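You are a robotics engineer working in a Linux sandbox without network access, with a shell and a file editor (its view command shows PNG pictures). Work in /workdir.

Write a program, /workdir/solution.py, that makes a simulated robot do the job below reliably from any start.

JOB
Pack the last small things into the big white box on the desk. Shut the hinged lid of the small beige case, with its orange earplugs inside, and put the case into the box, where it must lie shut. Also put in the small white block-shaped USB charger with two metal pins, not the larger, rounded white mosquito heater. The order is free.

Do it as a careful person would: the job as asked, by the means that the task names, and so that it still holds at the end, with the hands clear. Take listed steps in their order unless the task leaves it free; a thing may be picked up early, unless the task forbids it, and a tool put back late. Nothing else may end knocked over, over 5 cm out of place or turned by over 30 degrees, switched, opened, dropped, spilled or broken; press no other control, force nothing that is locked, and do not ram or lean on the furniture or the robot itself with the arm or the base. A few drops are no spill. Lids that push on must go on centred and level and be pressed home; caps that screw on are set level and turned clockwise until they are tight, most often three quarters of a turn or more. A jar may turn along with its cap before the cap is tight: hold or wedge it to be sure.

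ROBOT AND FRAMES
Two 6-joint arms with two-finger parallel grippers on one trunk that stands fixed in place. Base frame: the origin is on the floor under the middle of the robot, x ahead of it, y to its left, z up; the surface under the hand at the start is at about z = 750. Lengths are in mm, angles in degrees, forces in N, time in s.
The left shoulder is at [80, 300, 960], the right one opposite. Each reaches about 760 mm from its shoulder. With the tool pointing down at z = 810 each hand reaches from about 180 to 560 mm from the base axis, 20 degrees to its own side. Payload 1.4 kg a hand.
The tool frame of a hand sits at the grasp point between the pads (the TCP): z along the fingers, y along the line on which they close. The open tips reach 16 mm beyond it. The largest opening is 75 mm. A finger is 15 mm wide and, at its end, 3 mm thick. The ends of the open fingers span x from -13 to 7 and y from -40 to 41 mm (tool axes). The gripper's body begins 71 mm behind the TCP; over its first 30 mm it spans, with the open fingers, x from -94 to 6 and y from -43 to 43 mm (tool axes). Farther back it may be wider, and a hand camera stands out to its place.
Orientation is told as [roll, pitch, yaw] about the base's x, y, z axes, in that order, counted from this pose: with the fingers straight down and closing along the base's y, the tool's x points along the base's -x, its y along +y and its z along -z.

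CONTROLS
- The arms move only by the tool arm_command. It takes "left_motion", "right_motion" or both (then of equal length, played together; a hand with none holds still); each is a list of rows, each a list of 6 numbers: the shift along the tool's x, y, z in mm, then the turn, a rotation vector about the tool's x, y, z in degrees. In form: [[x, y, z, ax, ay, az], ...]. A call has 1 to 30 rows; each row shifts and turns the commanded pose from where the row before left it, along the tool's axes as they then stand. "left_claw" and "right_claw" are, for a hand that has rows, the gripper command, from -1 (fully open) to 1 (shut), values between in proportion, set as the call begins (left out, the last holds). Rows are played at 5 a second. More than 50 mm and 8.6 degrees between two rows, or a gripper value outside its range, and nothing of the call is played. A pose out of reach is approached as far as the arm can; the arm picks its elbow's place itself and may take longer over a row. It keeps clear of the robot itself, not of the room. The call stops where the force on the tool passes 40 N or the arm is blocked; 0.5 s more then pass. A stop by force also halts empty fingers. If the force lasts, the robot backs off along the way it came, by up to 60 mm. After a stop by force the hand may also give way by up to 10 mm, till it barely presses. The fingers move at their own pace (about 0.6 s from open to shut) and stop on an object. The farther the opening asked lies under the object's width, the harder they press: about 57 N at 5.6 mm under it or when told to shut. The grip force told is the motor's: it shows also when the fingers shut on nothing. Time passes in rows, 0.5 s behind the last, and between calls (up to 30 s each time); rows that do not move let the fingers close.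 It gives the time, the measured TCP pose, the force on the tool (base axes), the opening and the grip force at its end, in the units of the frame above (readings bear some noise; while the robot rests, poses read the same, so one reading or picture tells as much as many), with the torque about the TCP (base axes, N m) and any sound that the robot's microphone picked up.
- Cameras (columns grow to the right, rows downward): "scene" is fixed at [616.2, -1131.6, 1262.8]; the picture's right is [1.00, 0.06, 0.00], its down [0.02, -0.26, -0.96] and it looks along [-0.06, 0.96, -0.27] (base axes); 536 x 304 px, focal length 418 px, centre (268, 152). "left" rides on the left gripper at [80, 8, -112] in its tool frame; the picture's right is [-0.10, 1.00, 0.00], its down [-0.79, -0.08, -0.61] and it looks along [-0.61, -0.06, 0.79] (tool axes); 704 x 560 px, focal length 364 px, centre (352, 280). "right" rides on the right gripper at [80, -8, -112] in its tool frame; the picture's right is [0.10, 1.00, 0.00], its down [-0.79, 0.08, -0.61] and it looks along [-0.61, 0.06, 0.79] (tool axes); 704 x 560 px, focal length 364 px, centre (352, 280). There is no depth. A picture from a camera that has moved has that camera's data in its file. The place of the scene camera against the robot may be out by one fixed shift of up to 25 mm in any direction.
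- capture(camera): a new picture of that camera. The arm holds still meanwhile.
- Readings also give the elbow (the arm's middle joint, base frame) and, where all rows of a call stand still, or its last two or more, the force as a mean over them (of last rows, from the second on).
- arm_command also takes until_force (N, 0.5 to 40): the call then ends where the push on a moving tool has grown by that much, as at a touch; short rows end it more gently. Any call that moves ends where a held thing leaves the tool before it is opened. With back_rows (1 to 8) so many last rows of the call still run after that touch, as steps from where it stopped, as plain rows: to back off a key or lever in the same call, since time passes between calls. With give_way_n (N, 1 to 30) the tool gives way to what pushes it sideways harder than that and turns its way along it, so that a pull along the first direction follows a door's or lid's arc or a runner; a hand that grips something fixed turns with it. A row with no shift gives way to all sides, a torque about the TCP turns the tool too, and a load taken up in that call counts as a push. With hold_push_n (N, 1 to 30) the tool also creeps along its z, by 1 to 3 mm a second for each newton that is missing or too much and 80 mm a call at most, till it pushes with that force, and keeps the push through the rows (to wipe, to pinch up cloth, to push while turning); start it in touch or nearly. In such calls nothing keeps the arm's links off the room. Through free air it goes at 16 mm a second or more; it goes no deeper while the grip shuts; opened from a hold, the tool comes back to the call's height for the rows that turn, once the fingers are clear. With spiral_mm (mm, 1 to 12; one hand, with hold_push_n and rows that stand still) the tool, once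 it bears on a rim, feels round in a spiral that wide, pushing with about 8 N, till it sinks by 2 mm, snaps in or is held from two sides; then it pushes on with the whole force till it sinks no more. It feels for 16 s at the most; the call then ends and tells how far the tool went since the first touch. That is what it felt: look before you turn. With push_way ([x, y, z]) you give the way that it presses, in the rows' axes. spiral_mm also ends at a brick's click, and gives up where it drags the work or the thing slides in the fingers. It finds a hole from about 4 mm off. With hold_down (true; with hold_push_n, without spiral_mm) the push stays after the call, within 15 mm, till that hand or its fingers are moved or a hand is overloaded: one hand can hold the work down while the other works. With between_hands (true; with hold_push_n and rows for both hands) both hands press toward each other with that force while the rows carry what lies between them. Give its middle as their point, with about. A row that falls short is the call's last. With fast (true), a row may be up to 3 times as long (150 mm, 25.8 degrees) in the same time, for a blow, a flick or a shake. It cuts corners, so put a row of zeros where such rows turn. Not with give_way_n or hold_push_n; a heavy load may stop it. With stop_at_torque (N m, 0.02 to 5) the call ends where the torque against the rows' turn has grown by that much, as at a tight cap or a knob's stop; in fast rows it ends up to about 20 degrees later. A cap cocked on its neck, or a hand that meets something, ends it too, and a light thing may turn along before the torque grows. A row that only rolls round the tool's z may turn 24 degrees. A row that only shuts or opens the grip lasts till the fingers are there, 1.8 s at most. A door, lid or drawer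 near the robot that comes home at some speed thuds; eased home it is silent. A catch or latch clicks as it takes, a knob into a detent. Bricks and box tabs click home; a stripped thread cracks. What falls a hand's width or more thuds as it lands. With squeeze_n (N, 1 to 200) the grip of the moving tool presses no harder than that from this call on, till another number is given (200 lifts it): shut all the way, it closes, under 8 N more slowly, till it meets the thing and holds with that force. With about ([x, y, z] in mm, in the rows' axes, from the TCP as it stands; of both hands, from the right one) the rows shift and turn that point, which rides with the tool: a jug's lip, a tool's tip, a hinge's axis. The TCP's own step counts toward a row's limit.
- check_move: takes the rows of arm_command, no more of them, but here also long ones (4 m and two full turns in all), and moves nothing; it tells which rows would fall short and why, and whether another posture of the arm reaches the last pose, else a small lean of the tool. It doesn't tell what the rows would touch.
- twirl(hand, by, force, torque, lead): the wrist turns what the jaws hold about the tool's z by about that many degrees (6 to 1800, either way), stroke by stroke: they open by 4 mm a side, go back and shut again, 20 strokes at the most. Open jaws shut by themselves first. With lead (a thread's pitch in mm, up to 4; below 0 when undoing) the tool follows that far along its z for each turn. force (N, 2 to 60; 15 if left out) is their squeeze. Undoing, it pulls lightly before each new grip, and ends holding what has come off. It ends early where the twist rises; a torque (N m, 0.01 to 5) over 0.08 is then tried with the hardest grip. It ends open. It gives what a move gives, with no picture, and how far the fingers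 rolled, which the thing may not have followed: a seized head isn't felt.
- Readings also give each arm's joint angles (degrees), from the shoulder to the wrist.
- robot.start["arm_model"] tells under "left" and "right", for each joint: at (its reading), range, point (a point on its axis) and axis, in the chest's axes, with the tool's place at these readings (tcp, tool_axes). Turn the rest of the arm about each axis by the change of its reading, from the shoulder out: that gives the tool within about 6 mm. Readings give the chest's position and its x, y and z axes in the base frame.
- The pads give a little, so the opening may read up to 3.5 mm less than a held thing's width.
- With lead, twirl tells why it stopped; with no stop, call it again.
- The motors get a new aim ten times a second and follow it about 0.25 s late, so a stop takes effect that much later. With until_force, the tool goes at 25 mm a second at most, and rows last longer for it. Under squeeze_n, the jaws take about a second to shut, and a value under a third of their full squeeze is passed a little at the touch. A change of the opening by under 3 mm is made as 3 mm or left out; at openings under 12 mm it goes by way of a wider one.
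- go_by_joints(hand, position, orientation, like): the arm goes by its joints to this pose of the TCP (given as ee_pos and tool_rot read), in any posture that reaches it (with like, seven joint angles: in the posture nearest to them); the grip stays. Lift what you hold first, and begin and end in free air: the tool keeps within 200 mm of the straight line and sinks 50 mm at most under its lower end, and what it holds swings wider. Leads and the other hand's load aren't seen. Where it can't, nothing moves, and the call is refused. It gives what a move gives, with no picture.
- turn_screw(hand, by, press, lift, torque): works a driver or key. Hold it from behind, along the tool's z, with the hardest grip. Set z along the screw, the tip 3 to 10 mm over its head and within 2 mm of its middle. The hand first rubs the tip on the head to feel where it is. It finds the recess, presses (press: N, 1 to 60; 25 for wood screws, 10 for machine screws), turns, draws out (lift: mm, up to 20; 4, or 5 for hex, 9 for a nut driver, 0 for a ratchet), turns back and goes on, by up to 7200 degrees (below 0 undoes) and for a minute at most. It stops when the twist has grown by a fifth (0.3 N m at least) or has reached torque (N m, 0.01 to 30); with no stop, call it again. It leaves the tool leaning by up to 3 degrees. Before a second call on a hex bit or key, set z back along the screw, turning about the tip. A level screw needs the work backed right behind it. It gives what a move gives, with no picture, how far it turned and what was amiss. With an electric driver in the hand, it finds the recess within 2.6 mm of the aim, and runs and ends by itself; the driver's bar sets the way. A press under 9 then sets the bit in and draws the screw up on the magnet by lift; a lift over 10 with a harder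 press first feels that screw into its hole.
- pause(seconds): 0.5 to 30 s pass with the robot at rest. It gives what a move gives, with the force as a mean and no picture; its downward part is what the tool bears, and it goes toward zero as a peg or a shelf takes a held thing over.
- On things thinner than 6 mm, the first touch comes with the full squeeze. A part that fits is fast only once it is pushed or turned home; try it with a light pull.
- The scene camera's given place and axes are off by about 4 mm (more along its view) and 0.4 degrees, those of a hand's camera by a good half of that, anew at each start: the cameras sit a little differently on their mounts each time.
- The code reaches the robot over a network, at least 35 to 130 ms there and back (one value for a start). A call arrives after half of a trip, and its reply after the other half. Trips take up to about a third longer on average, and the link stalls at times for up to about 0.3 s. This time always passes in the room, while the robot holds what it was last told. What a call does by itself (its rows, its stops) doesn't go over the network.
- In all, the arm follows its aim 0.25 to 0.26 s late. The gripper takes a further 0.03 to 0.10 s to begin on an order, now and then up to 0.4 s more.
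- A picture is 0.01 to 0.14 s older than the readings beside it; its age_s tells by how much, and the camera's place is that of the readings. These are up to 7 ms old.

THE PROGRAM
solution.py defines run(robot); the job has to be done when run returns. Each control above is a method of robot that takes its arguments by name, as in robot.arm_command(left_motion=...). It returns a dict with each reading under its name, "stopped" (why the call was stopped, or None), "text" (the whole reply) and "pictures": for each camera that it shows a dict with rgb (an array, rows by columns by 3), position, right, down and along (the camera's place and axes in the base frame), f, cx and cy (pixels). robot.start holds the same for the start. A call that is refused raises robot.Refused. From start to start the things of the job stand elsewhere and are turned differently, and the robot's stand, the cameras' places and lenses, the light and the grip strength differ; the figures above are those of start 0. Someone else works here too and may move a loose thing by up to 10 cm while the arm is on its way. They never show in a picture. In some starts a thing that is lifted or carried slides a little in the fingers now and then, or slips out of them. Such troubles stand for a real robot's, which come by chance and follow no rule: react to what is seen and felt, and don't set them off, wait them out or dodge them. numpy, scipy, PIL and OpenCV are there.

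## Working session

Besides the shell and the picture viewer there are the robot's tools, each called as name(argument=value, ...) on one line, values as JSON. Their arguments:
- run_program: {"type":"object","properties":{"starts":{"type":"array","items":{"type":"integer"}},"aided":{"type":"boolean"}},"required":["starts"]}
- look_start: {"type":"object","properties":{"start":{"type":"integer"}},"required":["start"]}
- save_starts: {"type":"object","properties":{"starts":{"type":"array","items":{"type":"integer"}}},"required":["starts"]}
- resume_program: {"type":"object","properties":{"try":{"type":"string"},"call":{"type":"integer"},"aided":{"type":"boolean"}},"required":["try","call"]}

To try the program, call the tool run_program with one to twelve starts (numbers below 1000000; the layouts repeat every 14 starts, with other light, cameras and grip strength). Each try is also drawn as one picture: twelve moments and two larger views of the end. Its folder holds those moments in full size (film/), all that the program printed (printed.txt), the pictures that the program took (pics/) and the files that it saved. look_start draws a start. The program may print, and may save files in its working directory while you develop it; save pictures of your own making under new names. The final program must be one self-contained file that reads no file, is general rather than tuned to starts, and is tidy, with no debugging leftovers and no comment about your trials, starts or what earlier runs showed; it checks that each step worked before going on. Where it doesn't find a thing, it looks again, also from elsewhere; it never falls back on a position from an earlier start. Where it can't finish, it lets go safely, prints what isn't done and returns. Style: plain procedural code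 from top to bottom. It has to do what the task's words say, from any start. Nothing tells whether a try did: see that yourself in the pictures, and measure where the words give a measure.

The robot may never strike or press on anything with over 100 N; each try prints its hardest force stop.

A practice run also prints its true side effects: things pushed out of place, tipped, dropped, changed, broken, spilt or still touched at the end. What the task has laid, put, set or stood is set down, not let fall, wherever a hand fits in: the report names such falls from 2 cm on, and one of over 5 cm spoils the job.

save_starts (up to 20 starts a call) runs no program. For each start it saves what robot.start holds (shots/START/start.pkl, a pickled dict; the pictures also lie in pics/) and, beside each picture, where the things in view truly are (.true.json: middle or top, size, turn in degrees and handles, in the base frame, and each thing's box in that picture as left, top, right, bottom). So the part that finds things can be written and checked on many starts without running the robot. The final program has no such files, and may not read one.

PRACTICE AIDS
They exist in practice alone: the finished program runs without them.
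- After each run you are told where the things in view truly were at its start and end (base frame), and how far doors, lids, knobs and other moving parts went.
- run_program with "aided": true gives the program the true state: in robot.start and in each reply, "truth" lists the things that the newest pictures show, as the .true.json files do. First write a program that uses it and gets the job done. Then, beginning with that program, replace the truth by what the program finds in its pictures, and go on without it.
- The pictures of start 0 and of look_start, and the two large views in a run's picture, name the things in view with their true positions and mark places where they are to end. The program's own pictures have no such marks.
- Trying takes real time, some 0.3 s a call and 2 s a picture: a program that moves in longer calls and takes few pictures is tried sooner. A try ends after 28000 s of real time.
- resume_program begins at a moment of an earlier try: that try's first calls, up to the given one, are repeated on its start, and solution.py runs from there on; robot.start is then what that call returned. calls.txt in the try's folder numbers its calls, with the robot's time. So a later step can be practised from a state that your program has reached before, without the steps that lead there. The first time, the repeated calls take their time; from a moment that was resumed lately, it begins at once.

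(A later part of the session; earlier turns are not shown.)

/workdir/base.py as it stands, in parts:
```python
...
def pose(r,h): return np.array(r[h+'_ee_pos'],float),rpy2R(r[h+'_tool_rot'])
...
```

View /workdir/m.png

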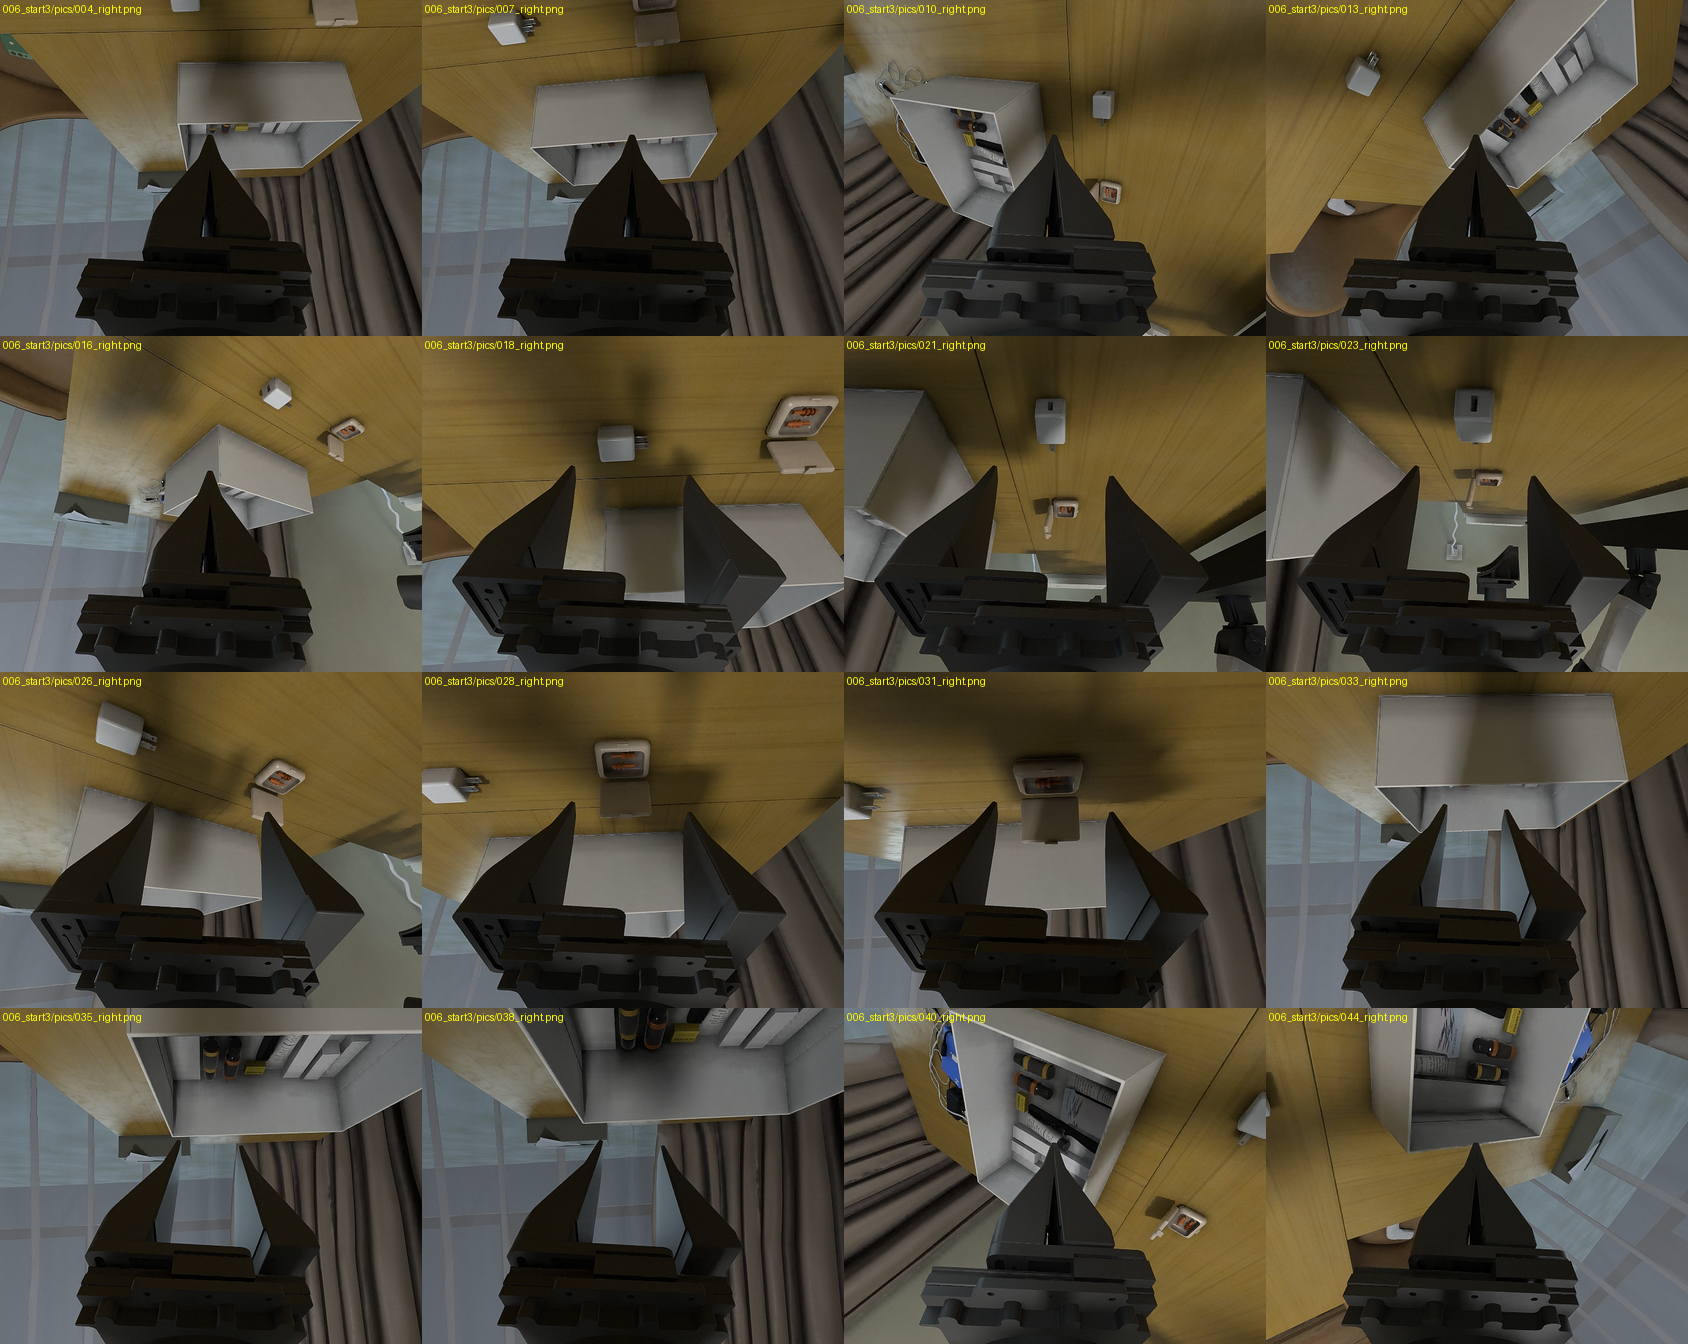

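run_program(starts=[0,2,4,5,7,9,11,13], aided=true)

```text
start 0: the program ran to its end; ended at 63 s after 35 calls; force stops 0; side effects: none; picture: runs/007_start0/film.png
truly, at the start (base frame, mm): earplug case lid middle [508.0, 0.0, 785.0], turned to 100.0 degrees (shut 0.0, open 115.0); beige earplug case middle [480.0, 0.0, 757.0], turned -90.0 degrees; big white box middle [736.0, -63.0, 812.0], turned -91.0 degrees; white usb charger middle [500.0, -180.0, 763.0], turned -89.0 degrees; orange earplug middle [474.0, 0.0, 759.0], turned 0.0 degrees; orange earplug middle [486.0, 0.0, 759.0], turned -179.0 degrees; thick white supply flex middle [614.0, 562.0, 738.0]; white carton of cotton pads middle [668.0, 72.0, 762.0], turned -91.0 degrees; flat white carton of floss middle [733.0, 71.0, 758.0], turned -91.0 degrees
truly, at the end (base frame, mm): earplug case lid middle [508.0, 0.0, 785.0], turned to 100.0 degrees (shut 0.0, open 115.0); beige earplug case middle [480.0, 0.0, 757.0], turned -90.0 degrees; big white box middle [736.0, -63.0, 812.0], turned -91.0 degrees; white usb charger middle [500.0, -180.0, 763.0], turned -89.0 degrees; pale pouch with a shower cap middle [686.0, -99.0, 759.0]; white tube of body lotion middle [690.0, -145.0, 760.0], turned -91.0 degrees; cap of the shampoo tube middle [722.0, -29.0, 767.0], turned -92.0 degrees; black comb middle [726.0, -52.0, 755.0], turned -95.0 degrees; broad white shoe cloth carton middle [735.0, -186.0, 762.0], turned -91.0 degrees; cap of the hair oil bottle middle [776.0, -110.0, 765.0], turned -92.0 degrees; slim white toothbrush carton middle [739.0, 3.0, 762.0], turned -91.0 degrees; orange earplug middle [486.0, 0.0, 759.0], turned -179.0 degrees; white tube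 of shampoo middle [779.0, -31.0, 760.0], turned -92.0 degrees; brown bottle of toner middle [801.0, -146.0, 765.0], turned 89.0 degrees; orange earplug middle [474.0, 0.0, 759.0], turned 0.0 degrees; white carton of cotton pads middle [668.0, 72.0, 762.0], turned -91.0 degrees
truly, parts that move: earplug case lid turns from 0 (shut) to 115 (open) degrees: 100 at the start, 100 to 100 on the way, 100 at the end
[400, -220, 1000] [-0.4  0.3  1.4 -1.   0.   0. ]
[450, -120, 1000] [-0.  -0.6  0.6 -0.1 -0.6 -0.3]
[440, 10, 980] [-0.2  0.  -0.4  0.  -0.6 -0.2]
[480, -200, 990] [ 0.1  0.1  0.4 -0.   0.4  0.1]
[500, -60, 980] [-0.1 -0.8  0.5 -0.1  0.3 -0.3]
[450, -300, 980] [ 0.1  0.6 -0.4  0.2  0.3  0.3]
[470, -130, 860] [-0.1 -1.3  1.3 -0.5 -0.4 -0.3]
[500, -170, 860] [ 0.3 -0.7  0.4 -0.1  0.6  0.6]
[500, -160, 815] [ 0.2 -0.9  0.3 -0.1  0.4  0.1]
[450, -80, 880] [ 0.   0.4  0.3  0.1 -0.2 -0.2]
[450, 50, 860] [-0.1 -2.1  2.9 -1.5 -0.4 -0.1]
[450, 50, 815] [-0.1  0.7  0.1  0.3 -0.4  0.4]
[520, -50, 960] [ 0.2  0.7  1.1 -0.9  0.4  0.3]
[620, -110, 960] [ 0.1 -1.2  1.3 -0.3  0.2  0.5]
[675, -110, 925] [ 0.2 -2.1  2.3 -0.9  0.3  0.2]
[620, -130, 980] [-0.1  0.7 -0.1 -0.   0.4  0.3]
[620, -110, 980] [ 0.1  0.2  0.9 -0.4 -0.2 -0.3]

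start 2: the program ran to its end; ended at 52 s after 35 calls; force stops 3, the hardest at 40 N; side effects: none; picture: runs/007_start2/film.png
truly, at the start (base frame, mm): earplug case lid middle [508.0, 50.0, 785.0], turned to 100.0 degrees (shut 0.0, open 115.0); beige earplug case middle [480.0, 50.0, 757.0], turned -90.0 degrees; big white box middle [736.0, -13.0, 812.0], turned -91.0 degrees; white usb charger middle [500.0, -130.0, 763.0], turned -89.0 degrees; orange earplug middle [474.0, 50.0, 759.0], turned 0.0 degrees; orange earplug middle [486.0, 50.0, 759.0], turned -179.0 degrees; white carton of cotton pads middle [668.0, 122.0, 762.0], turned -91.0 degrees; flat white carton of floss middle [733.0, 121.0, 758.0], turned -91.0 degrees; thick white supply flex middle [614.0, 612.0, 738.0]
truly, at the end (base frame, mm): earplug case lid middle [508.0, 50.0, 785.0], turned to 100.0 degrees (shut 0.0, open 115.0); beige earplug case middle [480.0, 50.0, 757.0], turned -90.0 degrees; big white box middle [726.0, -20.0, 812.0], turned -91.0 degrees; white usb charger middle [500.0, -130.0, 763.0], turned -89.0 degrees; orange earplug middle [486.0, 50.0, 759.0], turned -179.0 degrees; white carton of cotton pads middle [658.0, 116.0, 762.0], turned -91.0 degrees; orange earplug middle [474.0, 50.0, 759.0], turned 0.0 degrees; flat white carton of floss middle [723.0, 115.0, 758.0], turned -91.0 degrees; white carton of cotton buds middle [802.0, 80.0, 765.0], turned -91.0 degrees; flat usb plug of the long grey cable middle [884.0, -72.0, 754.0], turned 83.0 degrees; flat usb plug of the cream cable middle [872.0, 23.0, 754.0], turned 164.0 degrees; white carton of thread middle [795.0, 114.0, 762.0], turned -91.0 degrees; output plug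 of pack two middle [922.0, -144.0, 755.0], turned 113.0 degrees; blue battery pack one middle [923.0, -13.0, 761.0], turned -97.0 degrees; output lead of pack two middle [973.0, -38.0, 753.0]; output plug of pack one middle [829.0, 178.0, 755.0], turned 110.0 degrees
truly, parts that move: earplug case lid turns from 0 (shut) to 115 (open) degrees: 100 at the start, 100 to 100 on the way, 100 at the end
[400, -220, 1000] [-0.5  0.4 -0.1  0.1  0.4  0.3]
[450, -120, 1000] [-0.2 -0.5  0.2  0.2 -0.5 -0.2]
[440, 10, 980] [ 0.2 -1.   0.6 -0.2 -0.2  0. ]
[480, -200, 990] [ 0.1  0.4 -0.   0.2  0.4  0.1]
[500, -60, 980] [-0.2 -0.6  0.4  0.3  0.  -0.3]
[450, -300, 980] [ 0.3  0.6 -0.  -0.2  0.3  0.4]
[470, -130, 860] [-0.2 -1.   1.2 -0.8 -0.3 -0.5]
[500, -170, 860] [ 0.2 -0.8  0.6 -0.2  0.3  0.4]
[500, -160, 815] [ 0.2 -1.   0.3 -0.2  0.4  0.3]
[450, -80, 880] [-0.1  0.7 -0.5  0.7 -0.  -0.4]
[450, 50, 860] [-0.3 -1.1  1.3 -0.8 -0.5 -0.2]
[450, 50, 815] [-0.2  0.8 -0.1  0.4 -0.4  0.3]
[520, -50, 960] [-0.6  0.2  1.4 -1.   0.   0. ]
[620, -110, 960] [ 0.  -1.2  2.1 -1.1  0.3  0.2]
[675, -110, 925] [ 0.1 -3.7  4.7 -4.1  0.   0.2]
stopped in row 3 (right hand): the force on the tool passed its limit at 40 N (the readings are from after the stop); the commanded pose is now the measured one
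]]
stops so far: 1, the hardest at 40 N
stopped in row 3 (right hand): the force on the tool passed its limit at 40 N (the readings are from after the stop); the commanded pose is now the measured one
[620, -130, 980] [ -2.8  16.8 -19.6  -9.4   5.9  86.4]
stopped in row 2 (right hand): the force on the tool passed its limit at 40 N (the readings are from after the stop); the commanded pose is now the measured one
stopped in row 6 (right hand): the force on the tool passed its limit at 40 N (the readings are from after the stop); the commanded pose is now the measured one
]]
stops so far: 3, the hardest at 40 N
stopped in row 6 (right hand): the force on the tool passed its limit at 40 N (the readings are from after the stop); the commanded pose is now the measured one
[620, -110, 980] [  3.5  22.3 -22.4  -5.2   5.5 -66.9]

start 4: the program ran to its end; ended at 62 s after 35 calls; force stops 0; side effects: none; picture: runs/007_start4/film.png
truly, at the start (base frame, mm): earplug case lid middle [508.0, 50.0, 785.0], turned to 100.0 degrees (shut 0.0, open 115.0); beige earplug case middle [480.0, 50.0, 757.0], turned -90.0 degrees; big white box middle [736.0, -13.0, 812.0], turned -91.0 degrees; white usb charger middle [500.0, -130.0, 763.0], turned -89.0 degrees; orange earplug middle [474.0, 50.0, 759.0], turned 0.0 degrees; orange earplug middle [486.0, 50.0, 759.0], turned -179.0 degrees; white carton of cotton pads middle [668.0, 122.0, 762.0], turned -91.0 degrees; thick white supply flex middle [614.0, 612.0, 738.0]
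truly, at the end (base frame, mm): earplug case lid middle [508.0, 50.0, 785.0], turned to 100.0 degrees (shut 0.0, open 115.0); beige earplug case middle [480.0, 50.0, 757.0], turned -90.0 degrees; big white box middle [736.0, -13.0, 812.0], turned -91.0 degrees; white usb charger middle [500.0, -130.0, 763.0], turned -89.0 degrees; white tube of body lotion middle [690.0, -95.0, 760.0], turned -91.0 degrees; pale pouch with a shower cap middle [686.0, -49.0, 759.0]; broad white shoe cloth carton middle [735.0, -136.0, 762.0], turned -91.0 degrees; cap of the hair oil bottle middle [776.0, -60.0, 765.0], turned -92.0 degrees; black comb middle [726.0, -2.0, 755.0], turned -95.0 degrees; brown bottle of toner middle [801.0, -96.0, 765.0], turned 89.0 degrees; orange earplug middle [474.0, 50.0, 759.0], turned 0.0 degrees; orange earplug middle [486.0, 50.0, 759.0], turned -179.0 degrees; brown bottle of hair oil middle [808.0, -61.0, 765.0], turned -92.0 degrees; white tube of shampoo middle [779.0, 19.0, 760.0], turned -92.0 degrees; cap of the toner bottle middle [833.0, -96.0, 765.0], turned 89.0 degrees; white carton of cotton pads middle [668.0, 122.0, 762.0], turned -91.0 degrees
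truly, parts that move: earplug case lid turns from 0 (shut) to 115 (open) degrees: 100 at the start, 100 to 100 on the way, 100 at the end
[400, -220, 1000] [-0.2  1.  -0.  -0.1  0.2  0.2]
[450, -120, 1000] [-0.2 -0.3  0.4  0.3 -0.5 -0.4]
[440, 10, 980] [-0.2 -0.4  0.3 -0.2 -0.5 -0.4]
[480, -200, 990] [ 0.4  0.7 -0.2  0.1  0.4  0.3]
[500, -60, 980] [-0.2 -0.4  0.   0.5 -0.1 -0.5]
[450, -300, 980] [ 0.3  0.6 -0.5 -0.2  0.4  0.3]
[470, -130, 860] [-0.1 -0.5  0.1  0.3 -0.4 -0.3]
[500, -170, 860] [ 0.3 -0.5  0.3  0.1  0.3  0.3]
[500, -160, 815] [ 0.2 -0.9 -0.   0.   0.4  0.2]
[450, -80, 880] [-0.2  0.6 -0.3  0.4 -0.4 -0. ]
[450, 50, 860] [-0.2 -1.3  1.6 -0.7 -0.4 -0.1]
[450, 50, 815] [-0.1  0.7 -0.4  0.5 -0.2  0.3]
[520, -50, 960] [ 0.1  0.6  0.5 -0.2  0.1  0.1]
[620, -110, 960] [ 0.2 -0.9  0.7 -0.1  0.1  0.4]
[675, -110, 925] [ 0.1 -0.5 -1.3  0.7 -0.   0. ]
[620, -130, 980] [-0.1  0.6  0.2 -0.4  0.2  0.2]
[620, -110, 980] [ 0.2  0.7 -0.1  0.2 -0.1 -0.2]

start 5: the program ran to its end; ended at 61 s after 35 calls; force stops 0; side effects: none; picture: runs/007_start5/film.png
truly, at the start (base frame, mm): earplug case lid middle [508.0, 50.0, 785.0], turned to 100.0 degrees (shut 0.0, open 115.0); beige earplug case middle [480.0, 50.0, 757.0], turned -90.0 degrees; big white box middle [736.0, -13.0, 812.0], turned -91.0 degrees; white usb charger middle [500.0, -130.0, 763.0], turned -89.0 degrees; orange earplug middle [474.0, 50.0, 759.0], turned 0.0 degrees; orange earplug middle [486.0, 50.0, 759.0], turned -179.0 degrees; white carton of cotton pads middle [668.0, 122.0, 762.0], turned -91.0 degrees; flat white carton of floss middle [733.0, 121.0, 758.0], turned -91.0 degrees; thick white supply flex middle [614.0, 612.0, 738.0]; slim white toothbrush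 carton middle [739.0, 53.0, 762.0], turned -91.0 degrees; cap of the shampoo tube middle [722.0, 21.0, 767.0], turned -92.0 degrees
truly, at the end (base frame, mm): earplug case lid middle [508.0, 50.0, 785.0], turned to 100.0 degrees (shut 0.0, open 115.0); beige earplug case middle [480.0, 50.0, 757.0], turned -90.0 degrees; big white box middle [736.0, -13.0, 812.0], turned -91.0 degrees; white usb charger middle [500.0, -130.0, 763.0], turned -89.0 degrees; white tube of body lotion middle [690.0, -95.0, 760.0], turned -91.0 degrees; pale pouch with a shower cap middle [686.0, -49.0, 759.0]; broad white shoe cloth carton middle [735.0, -136.0, 762.0], turned -91.0 degrees; cap of the shampoo tube middle [722.0, 21.0, 767.0], turned -92.0 degrees; cap of the hair oil bottle middle [776.0, -60.0, 765.0], turned -92.0 degrees; black comb middle [726.0, -2.0, 755.0], turned -95.0 degrees; brown bottle of toner middle [801.0, -96.0, 765.0], turned 89.0 degrees; orange earplug middle [474.0, 50.0, 759.0], turned 0.0 degrees; brown bottle of hair oil middle [808.0, -61.0, 765.0], turned -92.0 degrees; slim white toothbrush carton middle [739.0, 53.0, 762.0], turned -91.0 degrees; white tube of shampoo middle [779.0, 19.0, 760.0], turned -92.0 degrees; orange earplug middle [486.0, 50.0, 759.0], turned -179.0 degrees
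truly, parts that move: earplug case lid turns from 0 (shut) to 115 (open) degrees: 100 at the start, 100 to 100 on the way, 100 at the end
[400, -220, 1000] [ 0.1  0.8  0.3 -0.2  0.1  0.4]
[450, -120, 1000] [-0.1 -0.4  0.3  0.4 -0.4 -0.1]
[440, 10, 980] [-0.1 -1.1  1.  -0.6 -0.4 -0.5]
[480, -200, 990] [ 0.2  0.8 -0.3  0.4  0.3  0.5]
[500, -60, 980] [-0.3 -0.7  0.3  0.5 -0.  -0.3]
[450, -300, 980] [ 0.3  0.7 -0.4  0.1  0.4  0.3]
[470, -130, 860] [-0.  -0.9  0.9 -0.3 -0.2 -0.2]
[500, -170, 860] [ 0.1 -0.6  0.4 -0.3  0.4  0.4]
[500, -160, 815] [ 0.1 -1.   0.2  0.1  0.5  0.3]
[450, -80, 880] [ 0.   0.5  0.1  0.2 -0.  -0. ]
[450, 50, 860] [ 0.  -1.1  0.9 -0.4 -0.2 -0.1]
[450, 50, 815] [-0.1  0.6  0.1  0.2 -0.4  0.1]
[520, -50, 960] [0.1 0.8 0.  0.1 0.  0.5]
[620, -110, 960] [-0.  -1.7  2.1 -0.8  0.1  0.1]
[675, -110, 925] [ 0.  -1.7  1.  -0.2  0.1  0.3]
[620, -130, 980] [-0.2  0.5  0.7 -0.4  0.2  0.1]
[620, -110, 980] [ 0.1  0.7 -0.1  0.4 -0.2 -0.4]

start 7: the program ran to its end; ended at 61 s after 35 calls; force stops 0; side effects: none; picture: runs/007_start7/film.png
truly, at the start (base frame, mm): earplug case lid middle [508.0, 50.0, 785.0], turned to 100.0 degrees (shut 0.0, open 115.0); beige earplug case middle [480.0, 50.0, 757.0], turned -90.0 degrees; big white box middle [736.0, -13.0, 812.0], turned -91.0 degrees; white usb charger middle [500.0, -130.0, 763.0], turned -89.0 degrees; orange earplug middle [474.0, 50.0, 759.0], turned 0.0 degrees; orange earplug middle [486.0, 50.0, 759.0], turned -179.0 degrees; white carton of cotton pads middle [668.0, 122.0, 762.0], turned -91.0 degrees; flat white carton of floss middle [733.0, 121.0, 758.0], turned -91.0 degrees; pale pouch with a shower cap middle [686.0, -49.0, 759.0]; thick white supply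 flex middle [614.0, 612.0, 738.0]; slim white toothbrush carton middle [739.0, 53.0, 762.0], turned -91.0 degrees; cap of the shampoo tube middle [722.0, 21.0, 767.0], turned -92.0 degrees
truly, at the end (base frame, mm): earplug case lid middle [508.0, 50.0, 785.0], turned to 100.0 degrees (shut 0.0, open 115.0); beige earplug case middle [480.0, 50.0, 757.0], turned -90.0 degrees; big white box middle [736.0, -13.0, 812.0], turned -91.0 degrees; white usb charger middle [500.0, -130.0, 763.0], turned -89.0 degrees; white tube of body lotion middle [690.0, -95.0, 760.0], turned -91.0 degrees; pale pouch with a shower cap middle [686.0, -49.0, 759.0]; broad white shoe cloth carton middle [735.0, -136.0, 762.0], turned -91.0 degrees; cap of the shampoo tube middle [722.0, 21.0, 767.0], turned -92.0 degrees; cap of the hair oil bottle middle [776.0, -60.0, 765.0], turned -92.0 degrees; black comb middle [726.0, -2.0, 755.0], turned -95.0 degrees; brown bottle of toner middle [801.0, -96.0, 765.0], turned 89.0 degrees; orange earplug middle [474.0, 50.0, 759.0], turned 0.0 degrees; brown bottle of hair oil middle [808.0, -61.0, 765.0], turned -92.0 degrees; slim white toothbrush carton middle [739.0, 53.0, 762.0], turned -91.0 degrees; white tube of shampoo middle [779.0, 19.0, 760.0], turned -92.0 degrees; orange earplug middle [486.0, 50.0, 759.0], turned -179.0 degrees
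truly, parts that move: earplug case lid turns from 0 (shut) to 115 (open) degrees: 100 at the start, 100 to 100 on the way, 100 at the end
[400, -220, 1000] [-0.3  0.6  0.5 -0.2 -0.1  0.2]
[450, -120, 1000] [-0.1 -0.8  0.9  0.1 -0.3 -0.1]
[440, 10, 980] [-0.3 -1.1  1.4 -0.9 -0.6 -0.4]
[480, -200, 990] [ 0.2  0.9 -0.6  0.4  0.3  0.5]
[500, -60, 980] [-0.2 -0.6  0.7  0.   0.1 -0.1]
[450, -300, 980] [ 0.4  0.3  0.2 -0.4  0.6  0.5]
[470, -130, 860] [-0.  -0.9  1.  -0.4 -0.3 -0.2]
[500, -170, 860] [ 0.1 -0.6  0.6 -0.5  0.2  0.2]
[500, -160, 815] [ 0.2 -0.8  0.   0.1  0.4  0.1]
[450, -80, 880] [-0.3  0.7 -0.4  0.4 -0.4 -0.4]
[450, 50, 860] [-0.1 -1.3  1.5 -0.7 -0.2 -0.3]
[450, 50, 815] [-0.1  0.9 -0.4  0.6 -0.4  0.3]
[520, -50, 960] [ 0.1  0.3  1.  -0.5  0.3  0.2]
[620, -110, 960] [ 0.  -1.   1.1 -0.4  0.   0.3]
[675, -110, 925] [ 0.1 -1.1  1.8 -0.8  0.1  0.3]
[620, -130, 980] [-0.2  0.9 -0.2  0.2  0.3  0.5]
[620, -110, 980] [ 0.1  0.5  0.3 -0.2 -0.1 -0.5]

start 9: the program ran to its end; ended at 64 s after 35 calls; force stops 0; side effects: none; picture: runs/007_start9/film.png
truly, at the start (base frame, mm): earplug case lid middle [508.0, 50.0, 785.0], turned to 100.0 degrees (shut 0.0, open 115.0); beige earplug case middle [480.0, 50.0, 757.0], turned -90.0 degrees; big white box middle [736.0, -13.0, 812.0], turned -91.0 degrees; white usb charger middle [500.0, -130.0, 763.0], turned -89.0 degrees; orange earplug middle [474.0, 50.0, 759.0], turned 0.0 degrees; orange earplug middle [486.0, 50.0, 759.0], turned -179.0 degrees; white carton of cotton pads middle [668.0, 122.0, 762.0], turned -91.0 degrees; flat white carton of floss middle [733.0, 121.0, 758.0], turned -91.0 degrees; thick white supply flex middle [614.0, 612.0, 738.0]; slim white toothbrush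 carton middle [739.0, 53.0, 762.0], turned -91.0 degrees
truly, at the end (base frame, mm): earplug case lid middle [508.0, 50.0, 785.0], turned to 100.0 degrees (shut 0.0, open 115.0); beige earplug case middle [480.0, 50.0, 757.0], turned -90.0 degrees; big white box middle [736.0, -13.0, 812.0], turned -91.0 degrees; white usb charger middle [500.0, -130.0, 763.0], turned -89.0 degrees; white tube of body lotion middle [690.0, -95.0, 760.0], turned -91.0 degrees; pale pouch with a shower cap middle [686.0, -49.0, 759.0]; broad white shoe cloth carton middle [735.0, -136.0, 762.0], turned -91.0 degrees; cap of the hair oil bottle middle [776.0, -60.0, 765.0], turned -92.0 degrees; black comb middle [726.0, -2.0, 755.0], turned -95.0 degrees; brown bottle of toner middle [801.0, -96.0, 765.0], turned 89.0 degrees; brown bottle of hair oil middle [808.0, -61.0, 765.0], turned -92.0 degrees; slim white toothbrush carton middle [739.0, 53.0, 762.0], turned -91.0 degrees; orange earplug middle [486.0, 50.0, 759.0], turned -179.0 degrees; orange earplug middle [474.0, 50.0, 759.0], turned 0.0 degrees; cap of the toner bottle middle [833.0, -96.0, 765.0], turned 89.0 degrees; white carton of cotton pads middle [668.0, 122.0, 762.0], turned -91.0 degrees
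truly, parts that move: earplug case lid turns from 0 (shut) to 115 (open) degrees: 100 at the start, 100 to 100 on the way, 100 at the end
[400, -220, 1000] [-0.   0.3  0.9 -0.6  0.2  0.1]
[450, -120, 1000] [-0.3 -1.   1.1  0.  -0.7 -0.2]
[440, 10, 980] [-0.2 -0.6  0.4 -0.3 -0.4 -0.3]
[480, -200, 990] [0.2 0.2 0.3 0.  0.2 0.6]
[500, -60, 980] [-0.1 -0.5  0.4  0.   0.2 -0.1]
[450, -300, 980] [ 0.2  0.3  0.  -0.2  0.5  0.3]
[470, -130, 860] [-0.1 -1.1  1.3 -0.5 -0.4 -0.1]
[500, -170, 860] [ 0.1 -0.7  0.4 -0.2  0.1  0. ]
[500, -160, 815] [ 0.3 -1.   0.2 -0.2  0.6  0.6]
[450, -80, 880] [-0.3  0.5  0.2  0.2 -0.3 -0.3]
[450, 50, 860] [-0.3 -1.6  1.9 -1.1 -0.6 -0.4]
[450, 50, 815] [-0.3  0.8 -0.5  0.6 -0.5  0.2]
[520, -50, 960] [ 0.1  0.4  1.4 -0.9  0.3  0.5]
[620, -110, 960] [-0.  -0.9  0.5 -0.1  0.1  0. ]
[675, -110, 925] [ 0.1 -1.4  3.5 -2.   0.1  0.1]
[620, -130, 980] [-0.2  0.4  0.5 -0.5  0.4  0.5]
[620, -110, 980] [ 0.2  0.9 -0.2  0.3 -0.2 -0.2]

start 11: the program ran to its end; ended at 63 s after 35 calls; force stops 0; side effects: none; picture: runs/007_start11/film.png
truly, at the start (base frame, mm): earplug case lid middle [508.0, 50.0, 785.0], turned to 100.0 degrees (shut 0.0, open 115.0); beige earplug case middle [480.0, 50.0, 757.0], turned -90.0 degrees; big white box middle [736.0, -13.0, 812.0], turned -91.0 degrees; white usb charger middle [500.0, -130.0, 763.0], turned -89.0 degrees; orange earplug middle [474.0, 50.0, 759.0], turned 0.0 degrees; orange earplug middle [486.0, 50.0, 759.0], turned -179.0 degrees; white carton of cotton pads middle [668.0, 122.0, 762.0], turned -91.0 degrees; flat white carton of floss middle [733.0, 121.0, 758.0], turned -91.0 degrees; thick white supply flex middle [614.0, 612.0, 738.0]; slim white toothbrush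 carton middle [739.0, 53.0, 762.0], turned -91.0 degrees; cap of the shampoo tube middle [722.0, 21.0, 767.0], turned -92.0 degrees
truly, at the end (base frame, mm): earplug case lid middle [508.0, 50.0, 785.0], turned to 100.0 degrees (shut 0.0, open 115.0); beige earplug case middle [480.0, 50.0, 757.0], turned -90.0 degrees; big white box middle [736.0, -13.0, 812.0], turned -91.0 degrees; white usb charger middle [500.0, -130.0, 763.0], turned -89.0 degrees; white tube of body lotion middle [690.0, -95.0, 760.0], turned -91.0 degrees; pale pouch with a shower cap middle [686.0, -49.0, 759.0]; broad white shoe cloth carton middle [735.0, -136.0, 762.0], turned -91.0 degrees; cap of the shampoo tube middle [722.0, 21.0, 767.0], turned -92.0 degrees; cap of the hair oil bottle middle [776.0, -60.0, 765.0], turned -92.0 degrees; black comb middle [726.0, -2.0, 755.0], turned -95.0 degrees; brown bottle of toner middle [801.0, -96.0, 765.0], turned 89.0 degrees; orange earplug middle [474.0, 50.0, 759.0], turned 0.0 degrees; orange earplug middle [486.0, 50.0, 759.0], turned -179.0 degrees; brown bottle of hair oil middle [808.0, -61.0, 765.0], turned -92.0 degrees; slim white toothbrush carton middle [739.0, 53.0, 762.0], turned -91.0 degrees; white tube of shampoo middle [779.0, 19.0, 760.0], turned -92.0 degrees
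truly, parts that move: earplug case lid turns from 0 (shut) to 115 (open) degrees: 100 at the start, 100 to 100 on the way, 100 at the end
[400, -220, 1000] [-0.2  0.7  0.  -0.1  0.1  0.1]
[450, -120, 1000] [-0.1 -0.4  0.1  0.8 -0.6 -0.3]
[440, 10, 980] [-0.2 -1.3  1.8 -1.1 -0.5 -0.5]
[480, -200, 990] [ 0.3  0.7 -0.1  0.   0.3  0.4]
[500, -60, 980] [-0.2 -0.4 -0.1  0.7  0.  -0.1]
[450, -300, 980] [ 0.1  0.7 -0.5 -0.1  0.2  0.3]
[470, -130, 860] [-0.1 -1.   1.  -0.3 -0.3 -0.3]
[500, -170, 860] [ 0.3 -0.6  0.4 -0.2  0.2  0.3]
[500, -160, 815] [ 0.2 -0.9  0.4 -0.4  0.5  0.5]
[450, -80, 880] [-0.1  0.5  0.1 -0.  -0.3 -0.2]
[450, 50, 860] [-0.1 -1.1  1.1 -0.4 -0.2 -0.4]
[450, 50, 815] [-0.2  0.8 -0.3  0.6 -0.4  0.1]
[520, -50, 960] [-0.   0.7  0.4 -0.2  0.   0.3]
[620, -110, 960] [-0.  -1.1  1.2 -0.2 -0.1  0.3]
[675, -110, 925] [ 0.2 -1.9  3.2 -1.6  0.2  0.3]
[620, -130, 980] [-0.2  0.6  0.4 -0.1 -0.   0. ]
[620, -110, 980] [ 0.2  0.6  0.1  0.3 -0.1 -0.1]

start 13: the program ran to its end; ended at 61 s after 35 calls; force stops 0; side effects: none; picture: runs/007_start13/film.png
truly, at the start (base frame, mm): earplug case lid middle [508.0, 50.0, 785.0], turned to 100.0 degrees (shut 0.0, open 115.0); beige earplug case middle [480.0, 50.0, 757.0], turned -90.0 degrees; big white box middle [736.0, -13.0, 812.0], turned -91.0 degrees; white usb charger middle [500.0, -130.0, 763.0], turned -89.0 degrees; orange earplug middle [474.0, 50.0, 759.0], turned 0.0 degrees; orange earplug middle [486.0, 50.0, 759.0], turned -179.0 degrees; white carton of cotton pads middle [668.0, 122.0, 762.0], turned -91.0 degrees; flat white carton of floss middle [733.0, 121.0, 758.0], turned -91.0 degrees; thick white supply flex middle [614.0, 612.0, 738.0]; pale pouch with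 a shower cap middle [686.0, -49.0, 759.0]; slim white toothbrush carton middle [739.0, 53.0, 762.0], turned -91.0 degrees; cap of the shampoo tube middle [722.0, 21.0, 767.0], turned -92.0 degrees
truly, at the end (base frame, mm): earplug case lid middle [508.0, 50.0, 785.0], turned to 100.0 degrees (shut 0.0, open 115.0); beige earplug case middle [480.0, 50.0, 757.0], turned -90.0 degrees; big white box middle [736.0, -13.0, 812.0], turned -91.0 degrees; white usb charger middle [500.0, -130.0, 763.0], turned -89.0 degrees; white tube of body lotion middle [690.0, -95.0, 760.0], turned -91.0 degrees; pale pouch with a shower cap middle [686.0, -49.0, 759.0]; broad white shoe cloth carton middle [735.0, -136.0, 762.0], turned -91.0 degrees; cap of the shampoo tube middle [722.0, 21.0, 767.0], turned -92.0 degrees; cap of the hair oil bottle middle [776.0, -60.0, 765.0], turned -92.0 degrees; black comb middle [726.0, -2.0, 755.0], turned -95.0 degrees; brown bottle of toner middle [801.0, -96.0, 765.0], turned 89.0 degrees; orange earplug middle [474.0, 50.0, 759.0], turned 0.0 degrees; orange earplug middle [486.0, 50.0, 759.0], turned -179.0 degrees; slim white toothbrush carton middle [739.0, 53.0, 762.0], turned -91.0 degrees; brown bottle of hair oil middle [808.0, -61.0, 765.0], turned -92.0 degrees; white tube of shampoo middle [779.0, 19.0, 760.0], turned -92.0 degrees
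truly, parts that move: earplug case lid turns from 0 (shut) to 115 (open) degrees: 100 at the start, 100 to 100 on the way, 100 at the end
[400, -220, 1000] [-0.2  0.8 -0.3 -0.1 -0.3  0.1]
[450, -120, 1000] [-0.1 -0.7  0.6  0.7 -0.3 -0.1]
[440, 10, 980] [ 0.  -0.5  0.  -0.  -0.2 -0.2]
[480, -200, 990] [ 0.1  0.4 -0.1  0.3  0.2  0.3]
[500, -60, 980] [-0.1 -0.7  0.5  0.5  0.2 -0.1]
[450, -300, 980] [-0.   0.4 -0.2 -0.1  0.3  0.2]
[470, -130, 860] [-0.1 -1.   1.  -0.3 -0.6 -0.5]
[500, -170, 860] [ 0.2 -0.6  0.3 -0.3  0.4  0.5]
[500, -160, 815] [ 0.3 -1.1  0.2 -0.1  0.7  0.9]
[450, -80, 880] [-0.2  0.6 -0.1  0.2 -0.4 -0.4]
[450, 50, 860] [-0.4 -1.4  1.5 -0.7 -0.5 -0.4]
[450, 50, 815] [-0.2  0.7 -0.2  0.6 -0.6  0.4]
[520, -50, 960] [-0.1  0.5  0.6 -0.2  0.2  0.3]
[620, -110, 960] [-0.1 -1.2  1.1 -0.1  0.3  0.3]
[675, -110, 925] [0.1 1.5 0.3 1.3 0.2 0.4]
[620, -130, 980] [-0.2  0.4  0.8 -0.9  0.3  0.4]
[620, -110, 980] [ 0.1  0.6 -0.1  0.3 -0.  -0.5]
```

```bash
cd /workdir; cat > data.py <<'E'
import pickle,glob,re
import numpy as np
def load():
    D={}
    for f in glob.glob('runs/006_*/log.pkl')+glob.glob('runs/007_*/log.pkl'):
        s=int(re.search(r'start(\d+)',f).group(1));D[s]=pickle.load(open(f,'rb'))
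    return dict(sorted(D.items()))
E
python3 - <<'E'
from data import *
import cv2
D=load()
ims=[]
for s,(st,log) in D.items():
    ims.append(log[12][3]['pictures']['right']['rgb'][:300,:,::-1])
ims=[cv2.resize(i,None,fx=.8,fy=.8,interpolation=cv2.INTER_AREA) for i in ims]
cv2.imwrite('m.png',np.vstack([np.hstack(ims[i:i+3]) for i in(0,3,6)]))
E
```

```text
(no output)
```

View /workdir/m.png

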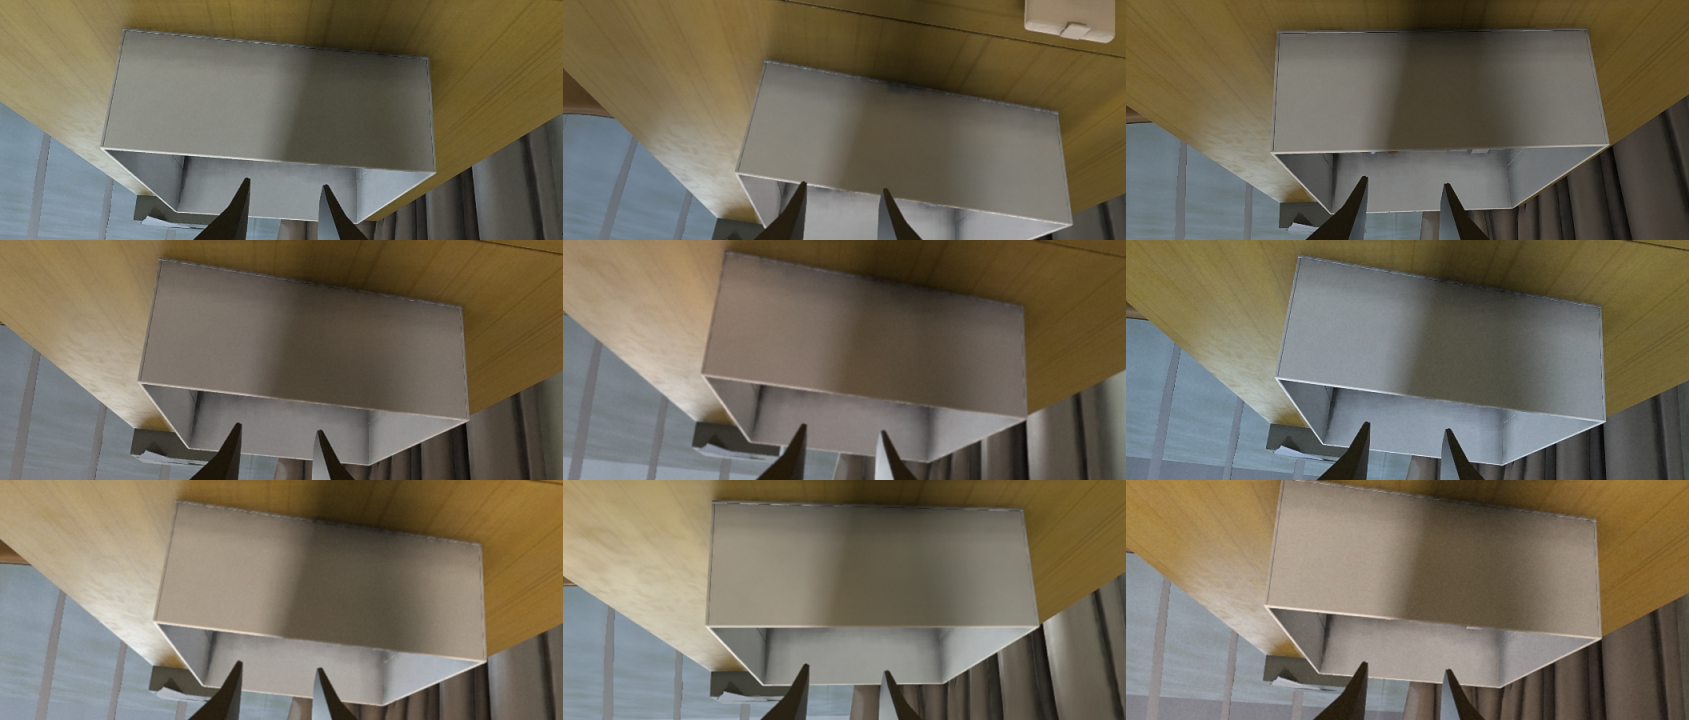

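```bash
cd /workdir; cat > t5.py <<'E'
from data import *
from base import *
import cv2
D=load()
ims=[]
def hull_mask(cam,p,R,w):
    M=np.array([cam['right'],cam['down'],cam['along']])
    parts=[[(x,y,z) for x in(9,-90) for y in(-50,50) for z in(-64,-100)]]
    for s in(-1,1):
        parts.append([(x,s*(w/2+y),z) for x,y,z in[(3,-1,12),(3,4,12),(-8,-1,12),(-8,4,12),(8,-1,-64),(8,27,-64),(6,20,-50),(-80,-1,-60),(-80,27,-60)]])
    out=[]
    for P in parts:
        L=(np.array(P)@R.T+p-cam['position'])@M.T
        U=L[:,:2]/L[:,2:]*cam['f']+[cam['cx'],cam['cy']]
        out.append(cv2.convexHull(np.int32(U)))
    return out
for ks,w in(([0,1,2,3,4,5],0),([12,13,14],37.5),([6,7,8,9,10,11],75)):
    st=np.array([log[k][3]['pictures']['right']['rgb'] for s,(_,log) in D.items() for k in ks])
    im=np.clip(np.percentile(st[::2],80,axis=0)*1.5,0,255).astype(np.uint8)[...,::-1].copy()
    r,c=D[3][1][ks[0]][2:]
    for h in hull_mask(c['pictures']['right'],*pose(r,'right'),w): cv2.polylines(im,[h],True,(0,255,0),1)
    ims.append(im[180:,40:640])
cv2.imwrite('m.png',np.hstack(ims))
np.set_printoptions(precision=2,suppress=True)
for s,(_,log) in D.items():
    o=[]
    for h,q,r,c in log[:6]:
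        cam=c['pictures'][h];p,R=pose(r,h);M=np.array([cam['right'],cam['down'],cam['along']])
        o.append(np.r_[R.T@(cam['position']-p),(M@R)[2]])
    print(s,np.mean(o,0),np.std(o,0))
E
python3 t5.py
```

```text
0 [  79.87   -8.82 -111.78   -0.61    0.06    0.79] [0.74 0.34 0.19 0.   0.   0.  ]
2 [  80.01   -7.42 -112.7    -0.61    0.06    0.79] [0.44 0.46 0.13 0.   0.   0.  ]
3 [  78.73   -7.78 -111.71   -0.61    0.06    0.79] [0.31 0.76 0.14 0.   0.   0.  ]
4 [  79.84   -8.64 -112.5    -0.61    0.06    0.79] [0.53 0.42 0.13 0.   0.   0.  ]
5 [  78.67   -7.67 -111.86   -0.61    0.06    0.79] [0.45 0.66 0.12 0.   0.   0.  ]
7 [  78.88   -7.01 -112.02   -0.61    0.06    0.79] [0.6  0.61 0.27 0.   0.   0.  ]
9 [  79.22   -7.11 -112.15   -0.61    0.06    0.79] [0.67 0.24 0.34 0.   0.   0.  ]
11 [  79.15   -8.61 -112.17   -0.61    0.06    0.79] [0.71 0.29 0.28 0.   0.   0.  ]
13 [  79.99   -7.41 -112.66   -0.61    0.06    0.79] [0.33 0.45 0.15 0.   0.   0.  ]
```

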